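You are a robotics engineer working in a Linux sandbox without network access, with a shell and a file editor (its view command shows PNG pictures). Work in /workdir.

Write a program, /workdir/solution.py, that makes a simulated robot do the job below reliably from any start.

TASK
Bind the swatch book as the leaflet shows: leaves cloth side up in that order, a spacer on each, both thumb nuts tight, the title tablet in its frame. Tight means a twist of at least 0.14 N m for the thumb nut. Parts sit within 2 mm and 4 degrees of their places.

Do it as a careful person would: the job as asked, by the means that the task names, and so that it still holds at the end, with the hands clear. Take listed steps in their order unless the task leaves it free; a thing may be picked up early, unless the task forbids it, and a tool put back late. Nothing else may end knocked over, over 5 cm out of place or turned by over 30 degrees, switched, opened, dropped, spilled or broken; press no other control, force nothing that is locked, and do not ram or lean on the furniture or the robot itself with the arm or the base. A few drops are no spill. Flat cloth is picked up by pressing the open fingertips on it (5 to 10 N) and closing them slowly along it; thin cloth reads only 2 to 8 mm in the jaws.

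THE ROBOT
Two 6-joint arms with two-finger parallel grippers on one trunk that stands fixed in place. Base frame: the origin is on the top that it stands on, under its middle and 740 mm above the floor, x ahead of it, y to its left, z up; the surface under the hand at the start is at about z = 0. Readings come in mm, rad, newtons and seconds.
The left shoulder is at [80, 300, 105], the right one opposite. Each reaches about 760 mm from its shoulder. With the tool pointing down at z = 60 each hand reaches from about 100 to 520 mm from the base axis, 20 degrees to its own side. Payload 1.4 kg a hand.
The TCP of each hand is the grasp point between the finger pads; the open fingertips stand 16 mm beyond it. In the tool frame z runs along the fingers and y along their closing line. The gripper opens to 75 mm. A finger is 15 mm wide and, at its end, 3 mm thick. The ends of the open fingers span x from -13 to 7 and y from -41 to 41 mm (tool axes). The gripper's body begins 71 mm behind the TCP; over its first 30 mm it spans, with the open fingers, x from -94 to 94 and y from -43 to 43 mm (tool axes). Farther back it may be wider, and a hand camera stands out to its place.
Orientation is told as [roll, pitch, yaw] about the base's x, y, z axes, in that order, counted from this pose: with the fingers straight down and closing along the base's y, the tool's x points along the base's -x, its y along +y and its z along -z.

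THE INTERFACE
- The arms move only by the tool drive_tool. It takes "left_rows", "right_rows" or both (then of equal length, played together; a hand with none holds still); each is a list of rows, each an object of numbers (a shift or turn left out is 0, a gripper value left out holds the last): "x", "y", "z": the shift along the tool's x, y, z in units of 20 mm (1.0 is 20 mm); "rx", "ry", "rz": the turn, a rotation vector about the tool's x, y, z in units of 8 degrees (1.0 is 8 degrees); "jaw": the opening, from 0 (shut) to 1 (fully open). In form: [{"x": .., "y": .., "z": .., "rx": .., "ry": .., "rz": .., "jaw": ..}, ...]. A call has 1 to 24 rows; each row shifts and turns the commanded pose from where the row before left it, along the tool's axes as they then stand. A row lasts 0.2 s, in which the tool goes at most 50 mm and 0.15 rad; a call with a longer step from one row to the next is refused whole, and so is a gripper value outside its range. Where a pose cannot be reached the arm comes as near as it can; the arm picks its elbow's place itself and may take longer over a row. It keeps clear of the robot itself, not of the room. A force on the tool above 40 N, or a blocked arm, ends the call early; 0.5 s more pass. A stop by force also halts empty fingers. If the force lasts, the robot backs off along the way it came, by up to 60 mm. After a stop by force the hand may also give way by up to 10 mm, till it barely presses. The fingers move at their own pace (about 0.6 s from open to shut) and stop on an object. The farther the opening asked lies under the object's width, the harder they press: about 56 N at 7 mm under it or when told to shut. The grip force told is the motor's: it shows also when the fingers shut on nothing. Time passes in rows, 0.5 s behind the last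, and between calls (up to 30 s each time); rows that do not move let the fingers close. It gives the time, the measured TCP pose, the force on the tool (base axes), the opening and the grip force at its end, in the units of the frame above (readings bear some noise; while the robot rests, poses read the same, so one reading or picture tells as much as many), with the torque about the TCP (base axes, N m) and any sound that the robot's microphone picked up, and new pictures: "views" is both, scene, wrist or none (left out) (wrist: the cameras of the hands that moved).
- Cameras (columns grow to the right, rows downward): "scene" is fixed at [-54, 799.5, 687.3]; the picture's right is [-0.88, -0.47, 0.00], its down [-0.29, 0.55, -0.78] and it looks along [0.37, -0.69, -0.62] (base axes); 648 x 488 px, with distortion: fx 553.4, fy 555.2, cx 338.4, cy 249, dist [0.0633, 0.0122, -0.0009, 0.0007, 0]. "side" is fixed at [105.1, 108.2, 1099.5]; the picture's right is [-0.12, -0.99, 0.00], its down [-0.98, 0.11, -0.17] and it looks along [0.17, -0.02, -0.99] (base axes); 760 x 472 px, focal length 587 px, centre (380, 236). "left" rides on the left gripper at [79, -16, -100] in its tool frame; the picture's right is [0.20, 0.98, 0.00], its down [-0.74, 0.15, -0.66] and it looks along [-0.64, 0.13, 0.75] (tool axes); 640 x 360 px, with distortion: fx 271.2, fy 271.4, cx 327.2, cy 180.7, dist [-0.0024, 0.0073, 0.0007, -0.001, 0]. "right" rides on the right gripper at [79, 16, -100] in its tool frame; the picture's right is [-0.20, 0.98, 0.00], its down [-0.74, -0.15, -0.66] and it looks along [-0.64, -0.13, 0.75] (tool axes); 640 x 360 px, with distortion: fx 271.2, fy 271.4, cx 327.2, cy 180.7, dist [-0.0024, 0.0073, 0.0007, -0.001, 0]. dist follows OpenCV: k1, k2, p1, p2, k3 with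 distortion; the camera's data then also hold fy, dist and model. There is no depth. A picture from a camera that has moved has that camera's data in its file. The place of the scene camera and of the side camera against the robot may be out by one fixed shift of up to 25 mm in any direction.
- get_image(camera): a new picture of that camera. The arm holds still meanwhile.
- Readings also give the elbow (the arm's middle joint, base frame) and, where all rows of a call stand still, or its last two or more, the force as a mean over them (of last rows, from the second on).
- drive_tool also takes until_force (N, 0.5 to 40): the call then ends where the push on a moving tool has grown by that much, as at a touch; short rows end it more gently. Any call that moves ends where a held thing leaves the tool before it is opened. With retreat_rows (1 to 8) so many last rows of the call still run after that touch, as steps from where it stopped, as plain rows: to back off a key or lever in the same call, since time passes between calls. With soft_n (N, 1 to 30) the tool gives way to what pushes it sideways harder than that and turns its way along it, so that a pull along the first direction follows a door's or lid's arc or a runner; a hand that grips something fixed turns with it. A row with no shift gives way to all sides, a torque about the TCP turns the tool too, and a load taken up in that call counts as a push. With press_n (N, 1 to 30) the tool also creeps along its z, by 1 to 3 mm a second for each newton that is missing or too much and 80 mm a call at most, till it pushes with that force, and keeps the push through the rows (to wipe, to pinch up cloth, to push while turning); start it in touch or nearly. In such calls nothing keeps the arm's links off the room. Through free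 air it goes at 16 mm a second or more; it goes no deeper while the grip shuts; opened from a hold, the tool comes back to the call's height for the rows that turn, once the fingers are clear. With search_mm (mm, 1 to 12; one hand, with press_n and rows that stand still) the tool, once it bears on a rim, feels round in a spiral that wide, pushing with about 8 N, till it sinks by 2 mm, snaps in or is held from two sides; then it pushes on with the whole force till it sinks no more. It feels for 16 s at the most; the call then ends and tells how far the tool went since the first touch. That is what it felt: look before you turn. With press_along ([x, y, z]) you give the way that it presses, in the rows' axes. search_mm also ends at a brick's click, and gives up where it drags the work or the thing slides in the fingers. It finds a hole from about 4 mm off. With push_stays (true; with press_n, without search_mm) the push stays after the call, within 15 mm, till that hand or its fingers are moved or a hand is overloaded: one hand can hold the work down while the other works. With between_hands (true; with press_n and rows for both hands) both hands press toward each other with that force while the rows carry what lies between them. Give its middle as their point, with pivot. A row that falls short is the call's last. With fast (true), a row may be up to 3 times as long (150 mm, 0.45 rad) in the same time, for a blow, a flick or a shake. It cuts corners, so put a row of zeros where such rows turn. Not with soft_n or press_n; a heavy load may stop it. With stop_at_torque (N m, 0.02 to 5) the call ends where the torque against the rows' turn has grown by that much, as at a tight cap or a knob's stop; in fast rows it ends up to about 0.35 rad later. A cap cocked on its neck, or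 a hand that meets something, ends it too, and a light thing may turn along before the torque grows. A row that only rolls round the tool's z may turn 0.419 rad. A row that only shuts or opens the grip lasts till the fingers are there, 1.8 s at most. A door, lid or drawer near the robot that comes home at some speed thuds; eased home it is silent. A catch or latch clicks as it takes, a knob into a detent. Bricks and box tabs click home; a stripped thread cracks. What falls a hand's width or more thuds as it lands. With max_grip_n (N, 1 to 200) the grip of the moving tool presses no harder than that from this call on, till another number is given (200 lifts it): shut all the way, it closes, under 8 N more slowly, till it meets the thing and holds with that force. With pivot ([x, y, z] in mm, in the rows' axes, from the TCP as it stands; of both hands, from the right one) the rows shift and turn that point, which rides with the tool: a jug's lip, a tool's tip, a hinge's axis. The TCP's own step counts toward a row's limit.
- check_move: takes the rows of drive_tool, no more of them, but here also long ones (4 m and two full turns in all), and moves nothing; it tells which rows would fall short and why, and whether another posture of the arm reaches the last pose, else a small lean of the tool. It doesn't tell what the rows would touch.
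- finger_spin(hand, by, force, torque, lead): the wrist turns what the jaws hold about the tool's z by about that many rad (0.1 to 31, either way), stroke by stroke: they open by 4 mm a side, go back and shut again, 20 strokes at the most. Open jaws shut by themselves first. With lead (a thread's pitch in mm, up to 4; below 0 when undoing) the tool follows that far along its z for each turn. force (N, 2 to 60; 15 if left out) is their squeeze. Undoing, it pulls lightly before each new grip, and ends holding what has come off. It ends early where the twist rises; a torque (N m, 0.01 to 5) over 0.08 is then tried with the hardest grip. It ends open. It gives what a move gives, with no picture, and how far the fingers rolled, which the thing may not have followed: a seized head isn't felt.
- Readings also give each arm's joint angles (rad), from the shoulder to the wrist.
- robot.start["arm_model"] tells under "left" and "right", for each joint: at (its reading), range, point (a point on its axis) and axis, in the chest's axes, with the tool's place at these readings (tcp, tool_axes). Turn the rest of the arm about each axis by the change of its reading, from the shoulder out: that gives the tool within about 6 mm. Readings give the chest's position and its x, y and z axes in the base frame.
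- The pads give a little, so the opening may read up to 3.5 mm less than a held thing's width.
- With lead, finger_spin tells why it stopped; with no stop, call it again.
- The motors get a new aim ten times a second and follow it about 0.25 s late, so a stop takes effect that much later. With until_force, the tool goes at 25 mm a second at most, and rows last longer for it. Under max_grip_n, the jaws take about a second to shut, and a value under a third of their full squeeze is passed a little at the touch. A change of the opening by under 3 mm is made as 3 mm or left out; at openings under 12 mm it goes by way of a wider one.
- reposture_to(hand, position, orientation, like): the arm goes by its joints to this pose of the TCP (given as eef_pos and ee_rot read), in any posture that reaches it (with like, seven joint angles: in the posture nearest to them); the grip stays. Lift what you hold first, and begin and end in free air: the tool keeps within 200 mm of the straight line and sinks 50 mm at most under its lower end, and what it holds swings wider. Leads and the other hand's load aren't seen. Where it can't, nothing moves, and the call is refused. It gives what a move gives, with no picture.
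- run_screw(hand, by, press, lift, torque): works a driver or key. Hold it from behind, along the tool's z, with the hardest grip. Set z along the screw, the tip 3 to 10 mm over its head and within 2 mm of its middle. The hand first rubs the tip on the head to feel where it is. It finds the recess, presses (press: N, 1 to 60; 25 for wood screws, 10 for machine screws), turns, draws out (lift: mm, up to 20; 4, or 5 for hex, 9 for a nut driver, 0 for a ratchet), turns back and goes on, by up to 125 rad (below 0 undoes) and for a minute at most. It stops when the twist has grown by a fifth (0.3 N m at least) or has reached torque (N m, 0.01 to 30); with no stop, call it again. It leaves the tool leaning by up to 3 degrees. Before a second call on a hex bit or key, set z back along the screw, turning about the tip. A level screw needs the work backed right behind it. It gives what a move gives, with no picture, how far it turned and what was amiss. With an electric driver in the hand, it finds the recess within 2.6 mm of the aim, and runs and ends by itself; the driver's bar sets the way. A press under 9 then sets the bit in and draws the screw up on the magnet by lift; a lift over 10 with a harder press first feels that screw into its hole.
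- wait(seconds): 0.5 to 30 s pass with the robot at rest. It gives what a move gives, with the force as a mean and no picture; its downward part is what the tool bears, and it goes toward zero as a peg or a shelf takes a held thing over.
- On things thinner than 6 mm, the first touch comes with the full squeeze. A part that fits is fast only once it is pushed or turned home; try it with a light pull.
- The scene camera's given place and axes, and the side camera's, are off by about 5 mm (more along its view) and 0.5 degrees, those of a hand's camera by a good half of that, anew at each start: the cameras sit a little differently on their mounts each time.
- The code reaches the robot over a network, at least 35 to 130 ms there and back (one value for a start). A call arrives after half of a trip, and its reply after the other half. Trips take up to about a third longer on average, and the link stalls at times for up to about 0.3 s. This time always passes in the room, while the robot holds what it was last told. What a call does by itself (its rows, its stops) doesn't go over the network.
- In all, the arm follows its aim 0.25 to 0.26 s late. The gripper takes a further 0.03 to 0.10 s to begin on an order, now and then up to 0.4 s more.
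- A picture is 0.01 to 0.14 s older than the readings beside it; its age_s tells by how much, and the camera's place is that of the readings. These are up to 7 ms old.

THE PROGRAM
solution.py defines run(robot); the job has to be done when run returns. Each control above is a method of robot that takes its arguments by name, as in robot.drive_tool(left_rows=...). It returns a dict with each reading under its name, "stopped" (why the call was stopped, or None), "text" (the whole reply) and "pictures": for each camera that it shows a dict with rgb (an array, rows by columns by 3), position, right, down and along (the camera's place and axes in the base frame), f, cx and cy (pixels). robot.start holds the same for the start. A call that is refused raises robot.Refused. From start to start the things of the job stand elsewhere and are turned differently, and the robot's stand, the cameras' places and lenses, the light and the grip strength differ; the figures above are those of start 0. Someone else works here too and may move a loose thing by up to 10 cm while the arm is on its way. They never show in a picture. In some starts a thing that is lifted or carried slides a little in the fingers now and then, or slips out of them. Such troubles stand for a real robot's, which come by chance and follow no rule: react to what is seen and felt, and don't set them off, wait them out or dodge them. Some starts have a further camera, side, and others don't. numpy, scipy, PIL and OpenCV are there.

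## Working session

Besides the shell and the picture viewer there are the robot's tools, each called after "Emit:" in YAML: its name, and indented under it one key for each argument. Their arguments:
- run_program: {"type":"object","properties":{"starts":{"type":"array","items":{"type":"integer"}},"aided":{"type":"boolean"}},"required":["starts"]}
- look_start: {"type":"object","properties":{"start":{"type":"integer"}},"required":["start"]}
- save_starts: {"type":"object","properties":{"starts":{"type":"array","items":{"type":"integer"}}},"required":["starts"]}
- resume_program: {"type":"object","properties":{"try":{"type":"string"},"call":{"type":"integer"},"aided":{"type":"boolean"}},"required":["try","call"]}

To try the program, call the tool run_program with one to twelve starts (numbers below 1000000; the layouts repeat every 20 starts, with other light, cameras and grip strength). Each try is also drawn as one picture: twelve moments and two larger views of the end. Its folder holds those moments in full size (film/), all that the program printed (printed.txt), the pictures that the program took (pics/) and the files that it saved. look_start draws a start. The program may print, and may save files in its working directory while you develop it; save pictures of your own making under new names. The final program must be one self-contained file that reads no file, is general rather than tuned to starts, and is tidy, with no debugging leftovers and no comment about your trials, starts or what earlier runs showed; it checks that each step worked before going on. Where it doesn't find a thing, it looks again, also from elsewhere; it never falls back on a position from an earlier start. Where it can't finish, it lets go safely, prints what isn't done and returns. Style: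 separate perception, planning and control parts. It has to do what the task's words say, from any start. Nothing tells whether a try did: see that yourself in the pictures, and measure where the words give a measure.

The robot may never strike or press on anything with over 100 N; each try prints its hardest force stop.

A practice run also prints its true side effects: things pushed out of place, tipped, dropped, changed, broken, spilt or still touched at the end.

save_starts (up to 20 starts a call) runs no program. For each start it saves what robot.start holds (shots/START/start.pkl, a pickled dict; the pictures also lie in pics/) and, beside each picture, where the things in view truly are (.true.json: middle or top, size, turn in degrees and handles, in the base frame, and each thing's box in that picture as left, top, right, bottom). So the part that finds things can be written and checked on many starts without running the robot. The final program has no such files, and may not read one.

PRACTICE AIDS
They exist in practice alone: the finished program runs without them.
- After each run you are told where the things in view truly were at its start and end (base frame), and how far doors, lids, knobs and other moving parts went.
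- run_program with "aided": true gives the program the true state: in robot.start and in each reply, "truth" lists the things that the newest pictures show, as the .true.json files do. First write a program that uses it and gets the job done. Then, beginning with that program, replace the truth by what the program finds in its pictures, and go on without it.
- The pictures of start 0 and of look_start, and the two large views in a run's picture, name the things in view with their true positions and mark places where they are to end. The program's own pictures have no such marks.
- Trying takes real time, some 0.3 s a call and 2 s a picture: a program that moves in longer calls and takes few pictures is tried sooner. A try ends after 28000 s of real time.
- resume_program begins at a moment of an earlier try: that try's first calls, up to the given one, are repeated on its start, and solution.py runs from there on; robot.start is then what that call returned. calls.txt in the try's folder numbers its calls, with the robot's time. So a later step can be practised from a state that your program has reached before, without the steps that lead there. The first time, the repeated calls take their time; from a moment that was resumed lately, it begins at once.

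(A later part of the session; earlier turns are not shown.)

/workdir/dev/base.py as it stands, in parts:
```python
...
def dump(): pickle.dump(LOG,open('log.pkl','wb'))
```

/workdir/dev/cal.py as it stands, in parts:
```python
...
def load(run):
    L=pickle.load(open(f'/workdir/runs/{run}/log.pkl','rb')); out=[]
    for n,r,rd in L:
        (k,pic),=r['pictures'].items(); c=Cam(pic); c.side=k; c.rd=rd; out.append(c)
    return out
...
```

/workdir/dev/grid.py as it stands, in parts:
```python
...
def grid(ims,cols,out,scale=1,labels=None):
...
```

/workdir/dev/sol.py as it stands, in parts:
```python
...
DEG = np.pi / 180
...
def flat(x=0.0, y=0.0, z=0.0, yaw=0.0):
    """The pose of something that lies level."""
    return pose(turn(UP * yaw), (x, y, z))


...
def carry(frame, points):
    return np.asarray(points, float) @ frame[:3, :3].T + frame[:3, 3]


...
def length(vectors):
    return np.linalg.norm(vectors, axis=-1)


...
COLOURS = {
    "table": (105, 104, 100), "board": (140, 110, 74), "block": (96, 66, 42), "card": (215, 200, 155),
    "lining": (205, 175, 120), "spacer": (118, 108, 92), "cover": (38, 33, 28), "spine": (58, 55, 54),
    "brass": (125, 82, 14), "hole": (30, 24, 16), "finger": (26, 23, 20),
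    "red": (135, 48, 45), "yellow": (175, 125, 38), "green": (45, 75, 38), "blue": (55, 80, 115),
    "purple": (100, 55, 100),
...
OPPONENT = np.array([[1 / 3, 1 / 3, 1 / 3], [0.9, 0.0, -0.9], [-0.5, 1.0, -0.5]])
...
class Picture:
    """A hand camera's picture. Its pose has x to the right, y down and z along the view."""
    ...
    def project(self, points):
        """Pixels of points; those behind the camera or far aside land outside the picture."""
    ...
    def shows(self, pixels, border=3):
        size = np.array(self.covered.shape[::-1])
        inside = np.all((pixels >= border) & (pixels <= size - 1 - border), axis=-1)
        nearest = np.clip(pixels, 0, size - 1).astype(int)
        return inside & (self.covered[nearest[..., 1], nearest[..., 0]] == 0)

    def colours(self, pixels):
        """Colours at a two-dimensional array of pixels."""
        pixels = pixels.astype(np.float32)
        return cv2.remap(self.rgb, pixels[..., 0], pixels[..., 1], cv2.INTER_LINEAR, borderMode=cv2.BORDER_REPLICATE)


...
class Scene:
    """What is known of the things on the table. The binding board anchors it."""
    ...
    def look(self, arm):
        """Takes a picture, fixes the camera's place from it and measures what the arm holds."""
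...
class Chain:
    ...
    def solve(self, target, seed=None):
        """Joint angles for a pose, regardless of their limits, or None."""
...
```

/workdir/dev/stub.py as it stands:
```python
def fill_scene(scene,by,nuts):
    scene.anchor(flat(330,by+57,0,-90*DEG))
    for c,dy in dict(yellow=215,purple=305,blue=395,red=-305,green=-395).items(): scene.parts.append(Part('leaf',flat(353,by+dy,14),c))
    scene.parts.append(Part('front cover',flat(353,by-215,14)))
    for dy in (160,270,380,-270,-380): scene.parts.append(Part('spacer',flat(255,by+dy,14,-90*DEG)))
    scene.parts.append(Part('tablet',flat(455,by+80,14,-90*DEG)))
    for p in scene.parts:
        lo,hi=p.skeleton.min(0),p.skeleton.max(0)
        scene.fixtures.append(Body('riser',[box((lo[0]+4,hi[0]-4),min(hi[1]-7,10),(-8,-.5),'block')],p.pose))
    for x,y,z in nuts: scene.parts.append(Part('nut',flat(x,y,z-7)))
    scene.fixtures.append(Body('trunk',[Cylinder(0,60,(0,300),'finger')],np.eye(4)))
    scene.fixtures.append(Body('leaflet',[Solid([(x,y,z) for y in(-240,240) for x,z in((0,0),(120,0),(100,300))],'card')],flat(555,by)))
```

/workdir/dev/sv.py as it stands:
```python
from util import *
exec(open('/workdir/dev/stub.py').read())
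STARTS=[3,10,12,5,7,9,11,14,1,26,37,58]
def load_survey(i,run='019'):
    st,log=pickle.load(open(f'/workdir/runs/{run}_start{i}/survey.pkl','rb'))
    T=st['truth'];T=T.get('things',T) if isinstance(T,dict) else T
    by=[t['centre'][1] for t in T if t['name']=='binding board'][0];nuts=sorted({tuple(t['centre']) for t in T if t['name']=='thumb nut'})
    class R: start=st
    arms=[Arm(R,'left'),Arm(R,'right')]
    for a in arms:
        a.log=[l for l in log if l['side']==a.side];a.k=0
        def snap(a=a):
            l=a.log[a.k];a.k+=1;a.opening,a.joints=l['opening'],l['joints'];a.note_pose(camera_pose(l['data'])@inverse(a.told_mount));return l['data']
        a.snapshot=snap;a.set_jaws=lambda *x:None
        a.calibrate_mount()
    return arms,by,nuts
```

Emit:
run_program:
  starts: [0,1,3]
  aided: true

```text
start 0: the program crashed; ended at 34 s after 30 calls; force stops 0; side effects: none; picture: runs/020_start0/film.png
truly, at the start (base frame, mm): red swatch leaf middle [410.0, -215.0, 17.0], turned 0.0 degrees; card spacer middle [255.0, 470.0, 16.0], turned -90.0 degrees; yellow swatch leaf middle [410.0, 305.0, 17.0], turned 0.0 degrees; card spacer middle [255.0, 360.0, 16.0], turned -90.0 degrees; green swatch leaf middle [410.0, -305.0, 17.0], turned 0.0 degrees; card spacer middle [255.0, 250.0, 16.0], turned -90.0 degrees; blue swatch leaf middle [410.0, 485.0, 17.0], turned 0.0 degrees; card spacer middle [255.0, -180.0, 16.0], turned -90.0 degrees; purple swatch leaf middle [410.0, 395.0, 17.0], turned 0.0 degrees; card spacer middle [255.0, -290.0, 16.0], turned -90.0 degrees; front cover middle [412.0, -125.0, 18.0], turned 0.0 degrees; title tablet middle [455.0, 170.0, 17.0], turned -90.0 degrees; thumb nut middle [472.0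, 90.0, 13.0], turned 7.0 degrees; thumb nut middle [391.0, 118.0, 13.0], turned 172.0 degrees; binding board middle [370.0, 90.0, 7.0], turned -90.0 degrees; back cover middle [330.0, 88.0, 28.0], turned -90.0 degrees
truly, at the end (base frame, mm): red swatch leaf middle [410.0, -215.0, 17.0], turned 0.0 degrees; card spacer middle [255.0, 470.0, 16.0], turned -90.0 degrees; yellow swatch leaf middle [410.0, 305.0, 17.0], turned 0.0 degrees; card spacer middle [255.0, 360.0, 16.0], turned -90.0 degrees; green swatch leaf middle [410.0, -305.0, 17.0], turned 0.0 degrees; card spacer middle [255.0, 250.0, 16.0], turned -90.0 degrees; blue swatch leaf middle [410.0, 485.0, 17.0], turned 0.0 degrees; card spacer middle [255.0, -180.0, 16.0], turned -90.0 degrees; purple swatch leaf middle [410.0, 395.0, 17.0], turned 0.0 degrees; card spacer middle [255.0, -290.0, 16.0], turned -90.0 degrees; front cover middle [412.0, -125.0, 18.0], turned 0.0 degrees; title tablet middle [455.0, 170.0, 17.0], turned -90.0 degrees; thumb nut middle [472.0, 90.0, 13.0], turned 7.0 degrees; thumb nut middle [391.0, 118.0, 13.0], turned 172.0 degrees; back cover middle [330.0, 88.0, 28.0], turned -90.0 degrees; binding board middle [370.0, 90.0, 7.0], turned -90.0 degrees
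Traceback (most recent call last):
  File "solution.py", line 1195, in run
    H.travel(arm,tool_pose((x,y,z),yaw*DEG,lean*DEG));arm.snapshot()
    ~~~~~~~~^^^^^^^^^^^^^^^^^^^^^^^^^^^^^^^^^^^^^^^^^
  File "solution.py", line 1074, in travel
    if not arm.swing(arm.lifted(target, TRAVEL_HEIGHT), TRAVEL_HEIGHT):
           ~~~~~~~~~^^^^^^^^^^^^^^^^^^^^^^^^^^^^^^^^^^^^^^^^^^^^^^^^^^
  File "solution.py", line 972, in swing
    goal = self.joints_for(target)
  File "solution.py", line 946, in joints_for
    raise Trouble(f"the {self.side} arm does not reach {target[:3, 3].round()}")
<run_path>.Trouble: the right arm does not reach [380.  50. 200.]

start 1: the program ran to its end; ended at 43 s after 38 calls; force stops 0; side effects: none; picture: runs/020_start1/film.png
truly, at the start (base frame, mm): red swatch leaf middle [410.0, -315.0, 17.0], turned 0.0 degrees; card spacer middle [255.0, 370.0, 16.0], turned -90.0 degrees; yellow swatch leaf middle [410.0, 205.0, 17.0], turned 0.0 degrees; card spacer middle [255.0, 260.0, 16.0], turned -90.0 degrees; green swatch leaf middle [410.0, -405.0, 17.0], turned 0.0 degrees; card spacer middle [255.0, 150.0, 16.0], turned -90.0 degrees; blue swatch leaf middle [410.0, 385.0, 17.0], turned 0.0 degrees; card spacer middle [255.0, -280.0, 16.0], turned -90.0 degrees; purple swatch leaf middle [410.0, 295.0, 17.0], turned 0.0 degrees; card spacer middle [255.0, -390.0, 16.0], turned -90.0 degrees; front cover middle [412.0, -225.0, 18.0], turned 0.0 degrees; title tablet middle [455.0, 70.0, 17.0], turned -90.0 degrees; thumb nut middle [405.0, 113.0, 13.0], turned 116.0 degrees; thumb nut middle [220.0, -100.0, 13.0], turned -71.0 degrees; binding board middle [370.0, -10.0, 7.0], turned -90.0 degrees; back cover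 middle [330.0, -12.0, 28.0], turned -90.0 degrees
truly, at the end (base frame, mm): red swatch leaf middle [410.0, -315.0, 17.0], turned 0.0 degrees; card spacer middle [255.0, 370.0, 16.0], turned -90.0 degrees; yellow swatch leaf middle [410.0, 205.0, 17.0], turned 0.0 degrees; card spacer middle [255.0, 260.0, 16.0], turned -90.0 degrees; green swatch leaf middle [410.0, -405.0, 17.0], turned 0.0 degrees; card spacer middle [255.0, 150.0, 16.0], turned -90.0 degrees; blue swatch leaf middle [410.0, 385.0, 17.0], turned 0.0 degrees; card spacer middle [255.0, -280.0, 16.0], turned -90.0 degrees; purple swatch leaf middle [410.0, 295.0, 17.0], turned 0.0 degrees; card spacer middle [255.0, -390.0, 16.0], turned -90.0 degrees; front cover middle [412.0, -225.0, 18.0], turned 0.0 degrees; title tablet middle [455.0, 70.0, 17.0], turned -90.0 degrees; thumb nut middle [405.0, 113.0, 13.0], turned 116.0 degrees; thumb nut middle [220.0, -100.0, 13.0], turned -71.0 degrees; binding board middle [370.0, -10.0, 7.0], turned -90.0 degrees; back cover middle [330.0, -12.0, 28.0], turned -90.0 degrees

start 3: the program ran to its end; ended at 42 s after 38 calls; force stops 0; side effects: none; picture: runs/020_start3/film.png
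truly, at the start (base frame, mm): red swatch leaf middle [410.0, -265.0, 17.0], turned 0.0 degrees; card spacer middle [255.0, 420.0, 16.0], turned -90.0 degrees; yellow swatch leaf middle [410.0, 255.0, 17.0], turned 0.0 degrees; card spacer middle [255.0, 310.0, 16.0], turned -90.0 degrees; green swatch leaf middle [410.0, -355.0, 17.0], turned 0.0 degrees; card spacer middle [255.0, 200.0, 16.0], turned -90.0 degrees; blue swatch leaf middle [410.0, 435.0, 17.0], turned 0.0 degrees; card spacer middle [255.0, -230.0, 16.0], turned -90.0 degrees; purple swatch leaf middle [410.0, 345.0, 17.0], turned 0.0 degrees; card spacer middle [255.0, -340.0, 16.0], turned -90.0 degrees; front cover middle [412.0, -175.0, 18.0], turned 0.0 degrees; title tablet middle [455.0, 120.0, 17.0], turned -90.0 degrees; thumb nut middle [467.0, 192.0, 13.0], turned -56.0 degrees; thumb nut middle [562.0, -287.0, 7.0], turned -133.0 degrees; binding board middle [370.0, 40.0, 7.0], turned -90.0 degrees; back cover middle [330.0, 38.0, 28.0], turned -90.0 degrees
truly, at the end (base frame, mm): red swatch leaf middle [410.0, -265.0, 17.0], turned 0.0 degrees; card spacer middle [255.0, 420.0, 16.0], turned -90.0 degrees; yellow swatch leaf middle [410.0, 255.0, 17.0], turned 0.0 degrees; card spacer middle [255.0, 310.0, 16.0], turned -90.0 degrees; green swatch leaf middle [410.0, -355.0, 17.0], turned 0.0 degrees; card spacer middle [255.0, 200.0, 16.0], turned -90.0 degrees; blue swatch leaf middle [410.0, 435.0, 17.0], turned 0.0 degrees; card spacer middle [255.0, -230.0, 16.0], turned -90.0 degrees; purple swatch leaf middle [410.0, 345.0, 17.0], turned 0.0 degrees; card spacer middle [255.0, -340.0, 16.0], turned -90.0 degrees; front cover middle [412.0, -175.0, 18.0], turned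 0.0 degrees; title tablet middle [455.0, 120.0, 17.0], turned -90.0 degrees; thumb nut middle [467.0, 192.0, 13.0], turned -56.0 degrees; thumb nut middle [562.0, -287.0, 7.0], turned -133.0 degrees; binding board middle [370.0, 40.0, 7.0], turned -90.0 degrees; back cover middle [330.0, 38.0, 28.0], turned -90.0 degrees
```

```bash
cd /workdir/dev && cat > w3.py <<'E'
from sv import *
out={}
for i in (1,3):
    arms,by,nuts=load_survey(i,'020');sc=Scene();fill_scene(sc,by,nuts);pics=[]
    for a in arms:
        for k in range(7):
            p=sc.look(a);f=p.fit;n=sum(f.count.values());pics.append((a.side,k,p.pose,p.covered.copy(),a.log[k+2]['data']))
            print('%4d/%.2f'%(n,sum(f.count[b]*f.support[b] for b in f.count)/max(n,1)),end=' ')
        print(i,a.side,a.calibration.state[6:9])
    out[i]=(by,nuts,pics)
pickle.dump(out,open('/workdir/v/lfcal.pkl','wb'))
ims=[np.ascontiguousarray(p[4]['rgb'][::-1,::-1,::-1]) for p in out[3][2] if p[1]>=4]
grid(ims,3,'/workdir/v/a.png',1)
E
python w3.py
```

```text
1182/0.88 1161/0.82  681/0.91  405/0.94   37/0.97    0/0.00    0/0.00 1 left [-3.34 -0.5   0.69]
1189/0.85 1078/0.79  645/0.88  434/0.83   30/0.93    0/0.00    0/0.00 1 right [-9.41  0.5  -0.22]
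1358/0.86 1141/0.82  636/0.92  507/0.85   13/1.00    0/0.00    0/0.00 3 left [-11.8   -1.17   0.04]
1211/0.88  924/0.83  667/0.90  590/0.85   52/0.60    0/0.00    0/0.00 3 right [ 1.55  2.22 -3.25]
```

View /workdir/v/a.png

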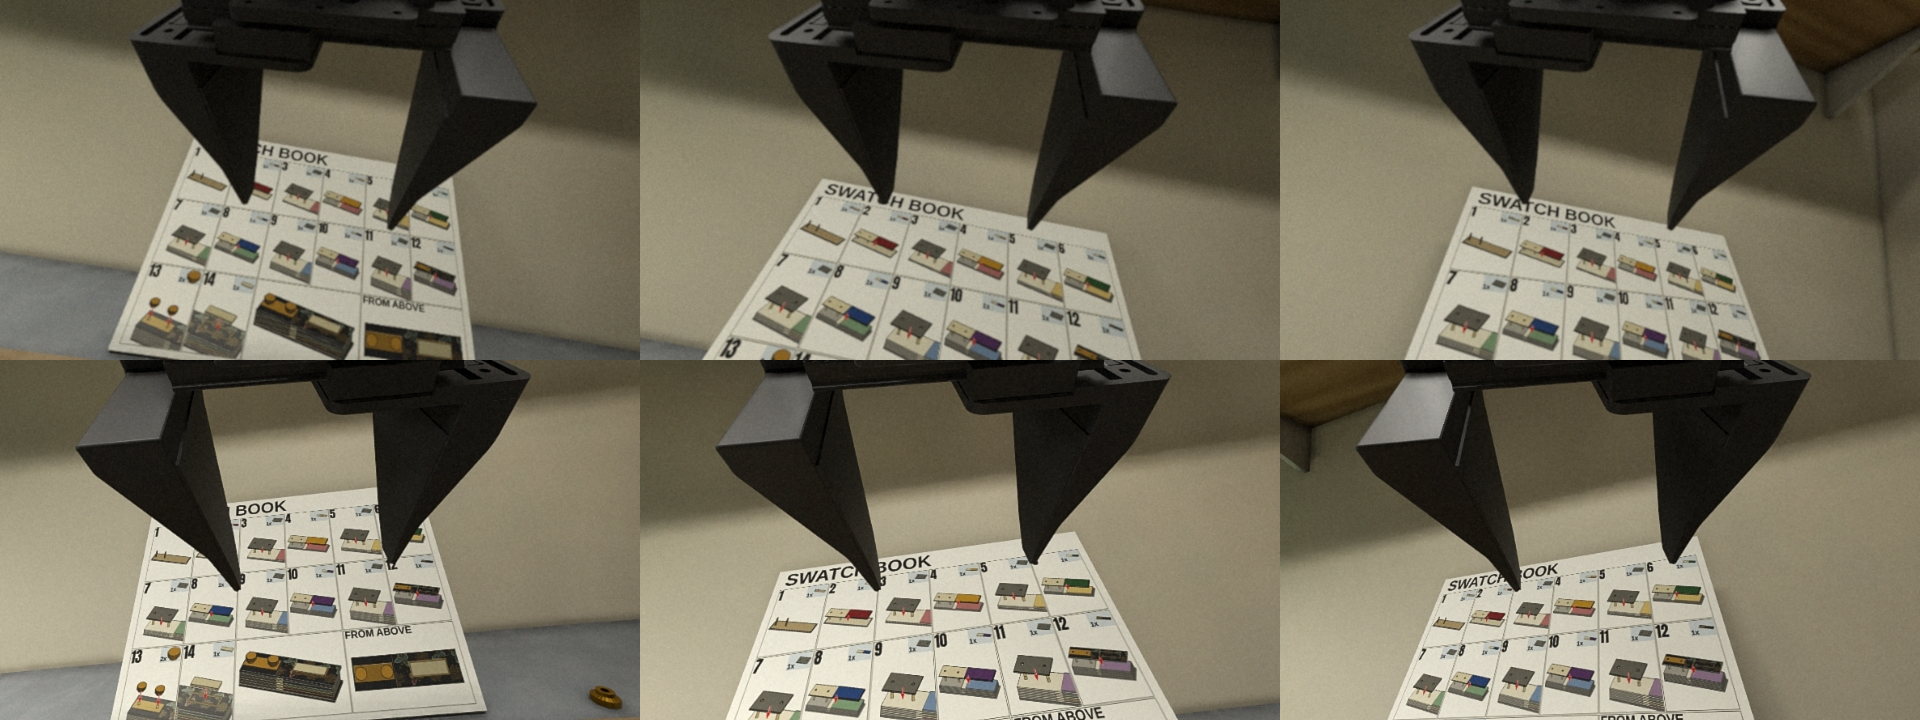

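```bash
cd /workdir/dev && cat > w4.py <<'E'
from sv import *
from scipy.optimize import minimize
out=pickle.load(open('/workdir/v/lfcal.pkl','rb'))
ims=[]
for i,(by,nuts,pics) in out.items():
    P=[]
    for s,k,place,cov,data in pics:
        if k in (0,2,3,4,5): p=Picture(data,place);p.covered=cov;P.append(p)
    def rect(p,x0,tilt,yaw=0,step=2.):
        u,v=np.meshgrid(np.arange(260,-260,-step),np.arange(340,-20,-step))
        g=carry(flat(x0,by,0,yaw),np.stack([v*np.sin(tilt),u,v*np.cos(tilt)],-1))
        px=p.project(g);return p.colours(px),p.shows(px)&(abs(u)<190)&(v>20)&(v<280)
    def cost(x):
        R=[rect(p,x[0],x[1]*DEG,x[2]*DEG) for p in P if length(p.eye-(600,by,100))>0];c=[]
        H=[]
        for im,ok in R:
            g=np.log(im.mean(2)+8);H.append(cv2.GaussianBlur(g,(0,0),1.5)-cv2.GaussianBlur(g,(0,0),8))
        for a in range(len(R)):
            for b in range(a):
                m=R[a][1]&R[b][1]
                if m.sum()>2000: c.append(np.corrcoef(H[a][m],H[b][m])[0,1])
        return -np.mean(c)
    r=minimize(cost,[560,19,0],method='Nelder-Mead',options=dict(initial_simplex=[[560,19,0],[570,19,0],[560,22,0],[560,19,2]],xatol=.1,fatol=1e-3));print(i,by,r.x,r.fun)
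    for p in (P[3],P[9]):
        im=np.clip(rect(p,r.x[0],r.x[1]*DEG,r.x[2]*DEG,.6)[0],0,255).astype(np.uint8)[...,::-1].copy()
        for u in range(-250,251,50): cv2.putText(im,str(u),(int((260-u)/.6)-8,12),0,.4,(0,255,255));cv2.line(im,(int((260-u)/.6),14),(int((260-u)/.6),24),(0,255,255))
        for v in range(0,341,50): cv2.putText(im,str(v),(12,int((340-v)/.6)+4),0,.4,(0,255,255));cv2.line(im,(0,int((340-v)/.6)),(10,int((340-v)/.6)),(0,255,255))
        ims.append(im)
grid(ims,2,'/workdir/v/a.png')
E
python w4.py
```

```text
1 -10.0 [545.01  30.03  -0.6 ] -0.8982412140019318
3 40.0 [548.75  29.47   0.57] -0.8695447401188259
```

View /workdir/v/a.png

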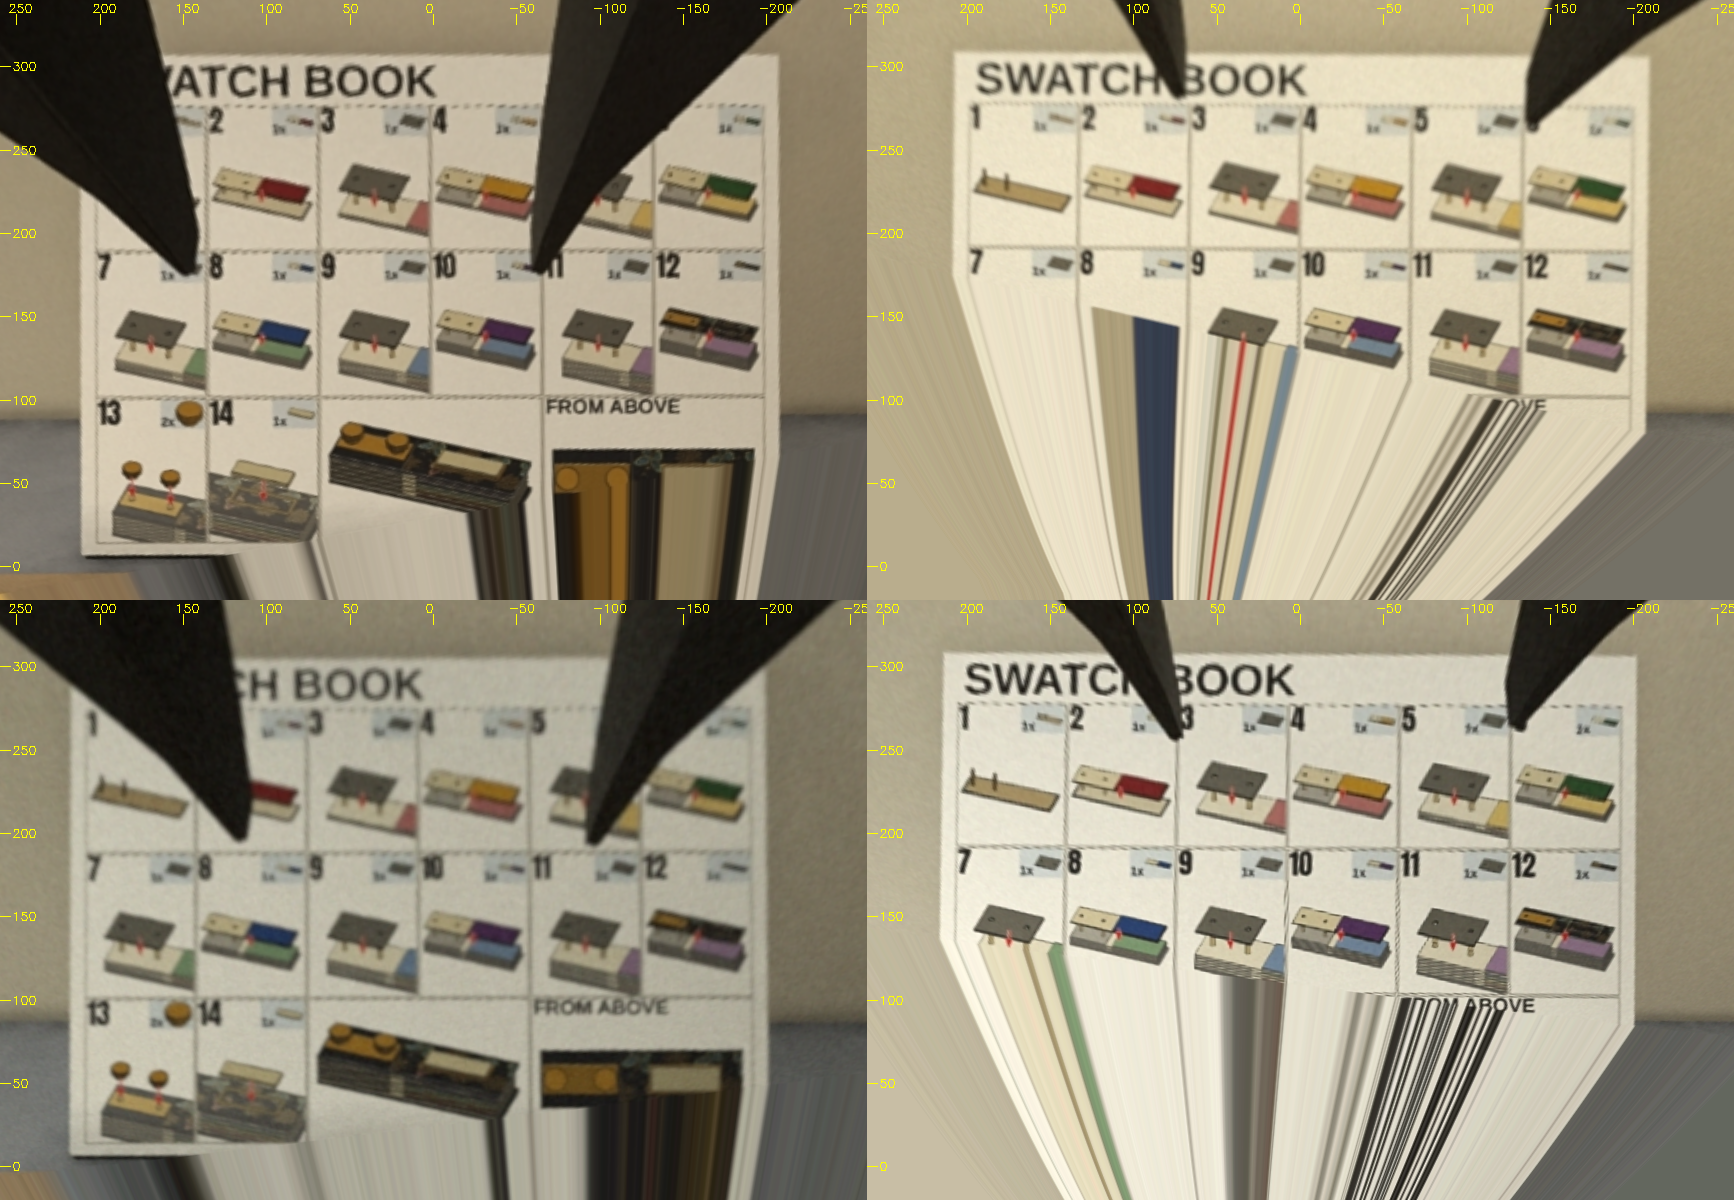

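```bash
cd /workdir/dev && cat > w5.py <<'E'
from sv import *
out=pickle.load(open('/workdir/v/lfcal.pkl','rb'))
for i,(x0,tilt,yaw,u0) in {1:(545,30,-.6,1),3:(548.75,29.47,.57,9)}.items():
    by,nuts,pics=out[i]
    for s,k,place,cov,data in pics:
        if k not in (5,): continue
        p=Picture(data,place);p.covered=cov
        def tone(u,v):
            uu,vv=np.meshgrid(u+u0+np.linspace(-7,7,5),v+np.linspace(-1.5,1.5,3));g=carry(flat(x0,by,0,yaw*DEG),np.stack([vv*np.sin(tilt*DEG),uu,vv*np.cos(tilt*DEG)],-1))
            return np.log(p.colours(p.project(g))+8).mean((0,1))@OPPONENT.T
        print(i,s,[tone(u,v)-tone(u,v+22) for u,v in ((88,227),(-45,228),(-178,229),(88,141),(-45,141))],tone(-45,250))
T=dict(board=(0,0,0),table=(.13,-.37,-.05), block=(-.39,.17,-.02), card=(.62,-.2,-.01), lining=(.41,-.06,.01), cover=(-.77,.09,.04), spine=(-.66,-.3,-.06), brass=(-.75,.96,.35), yellow=(.05,.62,.25), blue=(.05,-.83,-.14), purple=(-.09,-.45,-.42), spacer=(.08,-.25,-.04), red=(-.53,.36,-.42), green=(-.43,-.32,.27))
for n,t in T.items(): print(n,(np.exp(np.linalg.solve(OPPONENT,np.add(t,(4.65,.41,.08))))-8).round(),COLOURS[n])
E
python w5.py; python v3.py
```

```text
1 left [array([-1.29,  0.81, -0.46]), array([-0.79,  1.17,  0.37]), array([-1.33,  0.  ,  0.41]), array([-1.14, -0.78, -0.1 ]), array([-1.11, -0.14, -0.46])] [5.23 0.16 0.03]
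1 right [array([-1.24,  0.82, -0.45]), array([-0.76,  1.14,  0.37]), array([-1.19,  0.05,  0.36]), array([-1.13, -0.44, -0.07]), array([-1.06, -0.12, -0.46])] [5.41 0.16 0.05]
3 left [array([-1.14,  0.63, -0.36]), array([-0.76,  1.04,  0.31]), array([-1.32, -0.01,  0.41]), array([-1.16, -0.79, -0.09]), array([-1.12, -0.14, -0.46])] [5.2  0.1  0.04]
3 right [array([-1.26,  0.78, -0.47]), array([-0.75,  1.13,  0.37]), array([-1.3 ,  0.01,  0.41]), array([-1.14, -0.71, -0.08]), array([-1.09, -0.14, -0.43])] [5.36 0.1  0.03]
board [120. 102.  73.] (140, 110, 74)
table [113. 114. 107.] (105, 104, 100)
block [88. 66. 42.] (96, 66, 42)
card [205. 196. 161.] (215, 200, 155)
lining [178. 159. 118.] (205, 175, 120)
cover [53. 44. 27.] (38, 33, 28)
spine [49. 47. 43.] (58, 55, 54)
brass [84. 58. 12.] (125, 82, 14)
yellow [167. 129.  48.] (175, 125, 38)
blue [ 81.  98. 134.] (55, 80, 115)
purple [ 97.  68. 101.] (100, 55, 100)
spacer [114. 108.  94.] (118, 108, 92)
red [98. 41. 37.] (135, 48, 45)
green [56. 78. 50.] (45, 75, 38)
    bias 168 med [ 0.01 -0.04 -0.01] lo [-0.21 -0.1  -0.04] hi [0.08 0.03 0.01] within [0. 0. 0.] model 
     abs 168 med [4.65 0.41 0.08] lo [4.36 0.28 0.05] hi [4.99 0.53 0.1 ] within [0. 0. 0.] model 
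   table 168 med [ 0.13 -0.37 -0.05] lo [-0.31 -0.4  -0.06] hi [ 0.47 -0.33 -0.04] within [0.1  0.01 0.01] model [-0.02 -0.49 -0.05]
   board 168 med [0. 0. 0.] lo [ 0. -0. -0.] hi [0.01 0.   0.  ] within [0.17 0.03 0.01] model [0. 0. 0.]
   block 82 med [-0.39  0.17 -0.02] lo [-0.59  0.04 -0.05] hi [-0.11  0.22 -0.01] within [0.13 0.06 0.02] model [-0.44  0.13 -0.04]
    card 168 med [ 0.62 -0.2  -0.01] lo [ 0.12 -0.28 -0.02] hi [ 0.88 -0.12  0.01] within [0.1  0.02 0.01] model [ 0.55 -0.25  0.02]
  lining 82 med [ 0.41 -0.06  0.01] lo [ 0.23 -0.12 -0.  ] hi [ 0.57 -0.02  0.02] within [0.05 0.02 0.01] model [ 0.42 -0.07  0.03]
   cover 110 med [-0.77  0.09  0.04] lo [-1.27 -0.14 -0.02] hi [-0.37  0.22  0.08] within [0.56 0.28 0.07] model [-1.02 -0.31 -0.06]
   spine 93 med [-0.66 -0.3  -0.06] lo [-1.26 -0.36 -0.08] hi [-0.34 -0.17 -0.03] within [0.09 0.08 0.02] model [-0.57 -0.48 -0.08]
   brass 133 med [-0.75  0.96  0.35] lo [-1.08  0.71  0.25] hi [-0.04  1.1   0.41] within [0.17 0.26 0.12] model [-0.56  1.09  0.44]
  yellow 74 med [0.05 0.62 0.25] lo [-0.17  0.33  0.14] hi [0.31 0.85 0.35] within [0.08 0.07 0.03] model [-0.08  0.71  0.3 ]
    blue 73 med [ 0.05 -0.83 -0.14] lo [-0.31 -1.09 -0.15] hi [ 0.3  -0.73 -0.12] within [0.03 0.04 0.01] model [-0.25 -1.13 -0.07]
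  purple 76 med [-0.09 -0.45 -0.42] lo [-0.35 -0.49 -0.52] hi [ 0.21 -0.41 -0.31] within [0.05 0.01 0.03] model [-0.22 -0.53 -0.61]
  spacer 105 med [ 0.08 -0.25 -0.04] lo [-0.32 -0.28 -0.05] hi [ 0.31 -0.22 -0.03] within [0.1  0.01 0.01] model [ 0.01 -0.32 -0.04]
     red 69 med [-0.53  0.36 -0.42] lo [-1.1   0.13 -0.54] hi [-0.15  0.51 -0.31] within [0.11 0.05 0.04] model [-0.41  0.36 -0.51]
   green 77 med [-0.43 -0.32  0.27] lo [-1.07 -0.35  0.17] hi [-0.17 -0.26  0.39] within [0.07 0.02 0.03] model [-0.65 -0.4   0.45]
```

```bash
cd /workdir && grep -E "stroke|ramp|hard|open|STOP|SOUND" runs/018_start0/printed.txt | sed -E 's/tool \[([^]]*)\]/\1/; s/ +/ /g' | cut -c1-170 | head -60; grep -n -i -E "nut|thread|screw" runs/018_start0/*.txt | grep -v printed | grep -v calls | head
```

```text
 stroke 523 t 686.5 j6 -1.970 330.4 173.2 62.8 177.5 -0.4 35.8 F [1.4, -3.1, 7.2] T [-0.19, 0.06, 0.06] w 20.7 32.1 None
 stroke 530 t 698.2 j6 -1.984 327. 170.5 60.4 -179.2 0.6 34.2 F [0.8, -0.9, 1.6] T [-0.04, -0.04, 0.07] w 20.7 16.8 None
 stroke 535 t 707.7 j6 -1.978 329. 170.7 62.6 179.8 0.5 34.9 F [5.4, -1.6, 2.3] T [-0.03, 0.16, 0.07] w 21.0 16.7 None
 stroke 539 t 716.1 j6 -1.974 328.3 170.7 61.9 180. 0.9 35.3 F [-0.5, -0.4, -0.1] T [-0.15, -0.1, 0.09] w 21.0 16.7 None
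 stroke 543 t 725.3 j6 -1.975 328. 170.1 62.4 179.7 1.2 35.3 F [2.8, -1.3, 2.1] T [-0.04, -0.04, 0.07] w 21.0 16.2 None
 stroke 548 t 734.5 j6 -1.980 327.5 170.7 61.6 179.6 0.9 34.9 F [1.5, -2.7, 2.2] T [-0.11, -0.06, 0.09] w 21.0 17.1 None
 stroke 553 t 743.9 j6 -1.978 329. 170.5 62.5 -180. 0.4 34.8 F [3.4, -2.3, 1.6] T [-0.02, -0.07, 0.06] w 21.0 16.1 None
 stroke 557 t 752.6 j6 -1.973 329.1 170.6 61.7 -179.9 0.4 35.1 F [-1.1, 1.0, 1.6] T [-0.13, -0.08, 0.09] w 21.0 16.4 None
 stroke 561 t 761.8 j6 -1.979 328.4 170. 61.9 -180. 0.3 34.6 F [3.1, -2.0, 0.1] T [0.01, 0.02, 0.03] w 21.0 16.4 None
 STOPPED 568 drive_tool stopped in row 8 (left hand): the torque grew by the amount asked; the commanded pose is now the measured one
 stroke 568 t 773.2 j6 -0.489 329.7 170.7 62.6 -179.8 0.2 124.1 F [-1.2, 1.1, -0.2] T [-0.05, 0.07, -0.09] w 21.0 16.9 stopped in row 8 (left hand): the torque grew by th
 hard 569 t 774.6 j6 -0.489 329.9 170.3 62.6 -179.7 0.2 124.1 F [-0.4, 0.2, -0.3] T [-0.02, -0.01, -0.04] w 20.4 54.2 None
 ramp 571 t 776.6 j6 -0.489 330.3 169.7 62.9 -179.7 0.2 123.9 F [-0.3, -0.2, -0.9] T [0.04, 0.0, -0.05] w 20.4 53.4 None
 ramp 572 t 777.8 j6 -0.495 330.7 169.8 62.9 -179.9 0.2 123.5 F [0.8, -0.7, -0.8] T [0.01, -0.01, 0.04] w 20.4 53.9 None
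 ramp 573 t 779.0 j6 -0.504 330.8 169.9 62.9 -179.8 0.2 123. F [0.9, 0.8, 0.5] T [0.1, -0.01, 0.13] w 20.4 54.2 None
 ramp 575 t 780.3 j6 -0.511 331. 170. 62.8 -179.9 0.3 122.5 F [1.6, -0.6, 0.7] T [0.04, 0.07, 0.15] w 20.4 54.4 None
 ramp 576 t 781.5 j6 -0.523 331.1 170. 62.8 -179.7 0.3 121.9 F [1.1, -0.5, 0.3] T [0.1, -0.06, 0.17] w 20.4 54.2 None
 ramp 577 t 782.7 j6 -0.538 331.2 170. 62.8 -179.9 0.4 120.8 F [2.1, -0.5, -0.1] T [0.08, 0.02, 0.13] w 20.4 54.3 None
 ramp 579 t 784.0 j6 -0.549 331.3 170. 62.8 -179.7 0.4 120.2 F [-0.2, -0.2, -0.2] T [0.13, -0.12, 0.11] w 20.4 54.2 None
 ramp 580 t 785.2 j6 -0.557 331.3 170. 62.8 -179.9 0.5 119.7 F [1.5, -0.1, 0.4] T [0.1, 0.0, 0.19] w 20.4 54.1 None
 ramp 581 t 786.4 j6 -0.574 331.4 170. 62.8 -179.7 0.5 118.7 F [0.1, -0.5, 0.5] T [0.11, -0.18, 0.15] w 20.4 54.5 None
 ramp 583 t 787.7 j6 -0.587 331.1 170. 62.8 -179.9 0.6 117.7 F [1.5, -0.7, 0.8] T [0.04, 0.01, 0.18] w 20.4 53.9 None
 ramp 584 t 788.9 j6 -0.606 331.2 170.1 62.8 -179.7 0.6 116.7 F [1.5, -0.5, 0.6] T [0.1, -0.13, 0.16] w 20.4 54.1 None
 ramp 585 t 790.1 j6 -0.616 331.2 170.1 62.8 -179.7 0.5 116. F [0.3, 0.8, 0.6] T [0.08, -0.08, 0.22] w 20.4 54.0 None
 ramp 587 t 791.4 j6 -0.630 331.2 169.9 62.7 -179.7 0.5 115.1 F [0.7, 0.1, 1.2] T [0.13, -0.19, 0.16] w 20.4 54.6 None
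 ramp 588 t 792.6 j6 -0.641 331.1 169.9 62.7 -179.8 0.5 114.3 F [1.7, -0.9, 1.0] T [0.09, -0.03, 0.17] w 20.4 54.2 None
 ramp 589 t 793.8 j6 -0.680 331. 169.8 62.6 -179.8 0.6 111.9 F [1.3, -1.1, 1.7] T [0.15, -0.13, 0.16] w 20.4 54.3 None
 ramp 591 t 795.1 j6 -0.724 330.9 169.9 62.8 -179.7 0.5 109.1 F [1.1, 0.5, 0.5] T [0.05, -0.12, 0.22] w 20.4 53.6 None
 ramp 592 t 796.3 j6 -0.767 330.9 169.8 62.6 -179.7 0.7 106.4 F [1.8, -0.8, 1.3] T [0.07, -0.11, 0.23] w 20.4 54.0 None
 ramp 593 t 797.5 j6 -0.812 330.7 170. 62.6 -179.8 0.6 103.5 F [1.6, -0.8, 0.3] T [0.02, 0.0, 0.26] w 20.4 54.4 None
 ramp 595 t 798.8 j6 -0.860 330.7 170.1 62.7 -179.8 0.9 100.6 F [0.0, -0.3, 0.9] T [0.04, -0.05, 0.27] w 20.4 54.3 None
 ramp 596 t 800.0 j6 -0.899 330.7 170.1 62.6 -179.7 0.8 98.2 F [0.9, 0.6, 0.5] T [-0.02, -0.15, 0.3] w 20.4 54.4 None
 ramp 597 t 801.2 j6 -0.947 330.6 170.1 62.6 -180. 0.8 95.1 F [1.7, -1.3, 0.3] T [0.1, -0.02, 0.34] w 20.4 54.1 None
 ramp 599 t 802.5 j6 -0.985 330.7 170. 62.6 -179.8 0.6 92.7 F [0.7, -0.7, 0.2] T [-0.06, -0.17, 0.32] w 20.4 54.4 None
 open 600 t 803.5 j6 -1.026 330.9 170.7 62. -179.6 0.8 90.5 F [1.2, -0.2, -0.2] T [0.0, -0.01, 0.06] w 35.4 0.2 None
```

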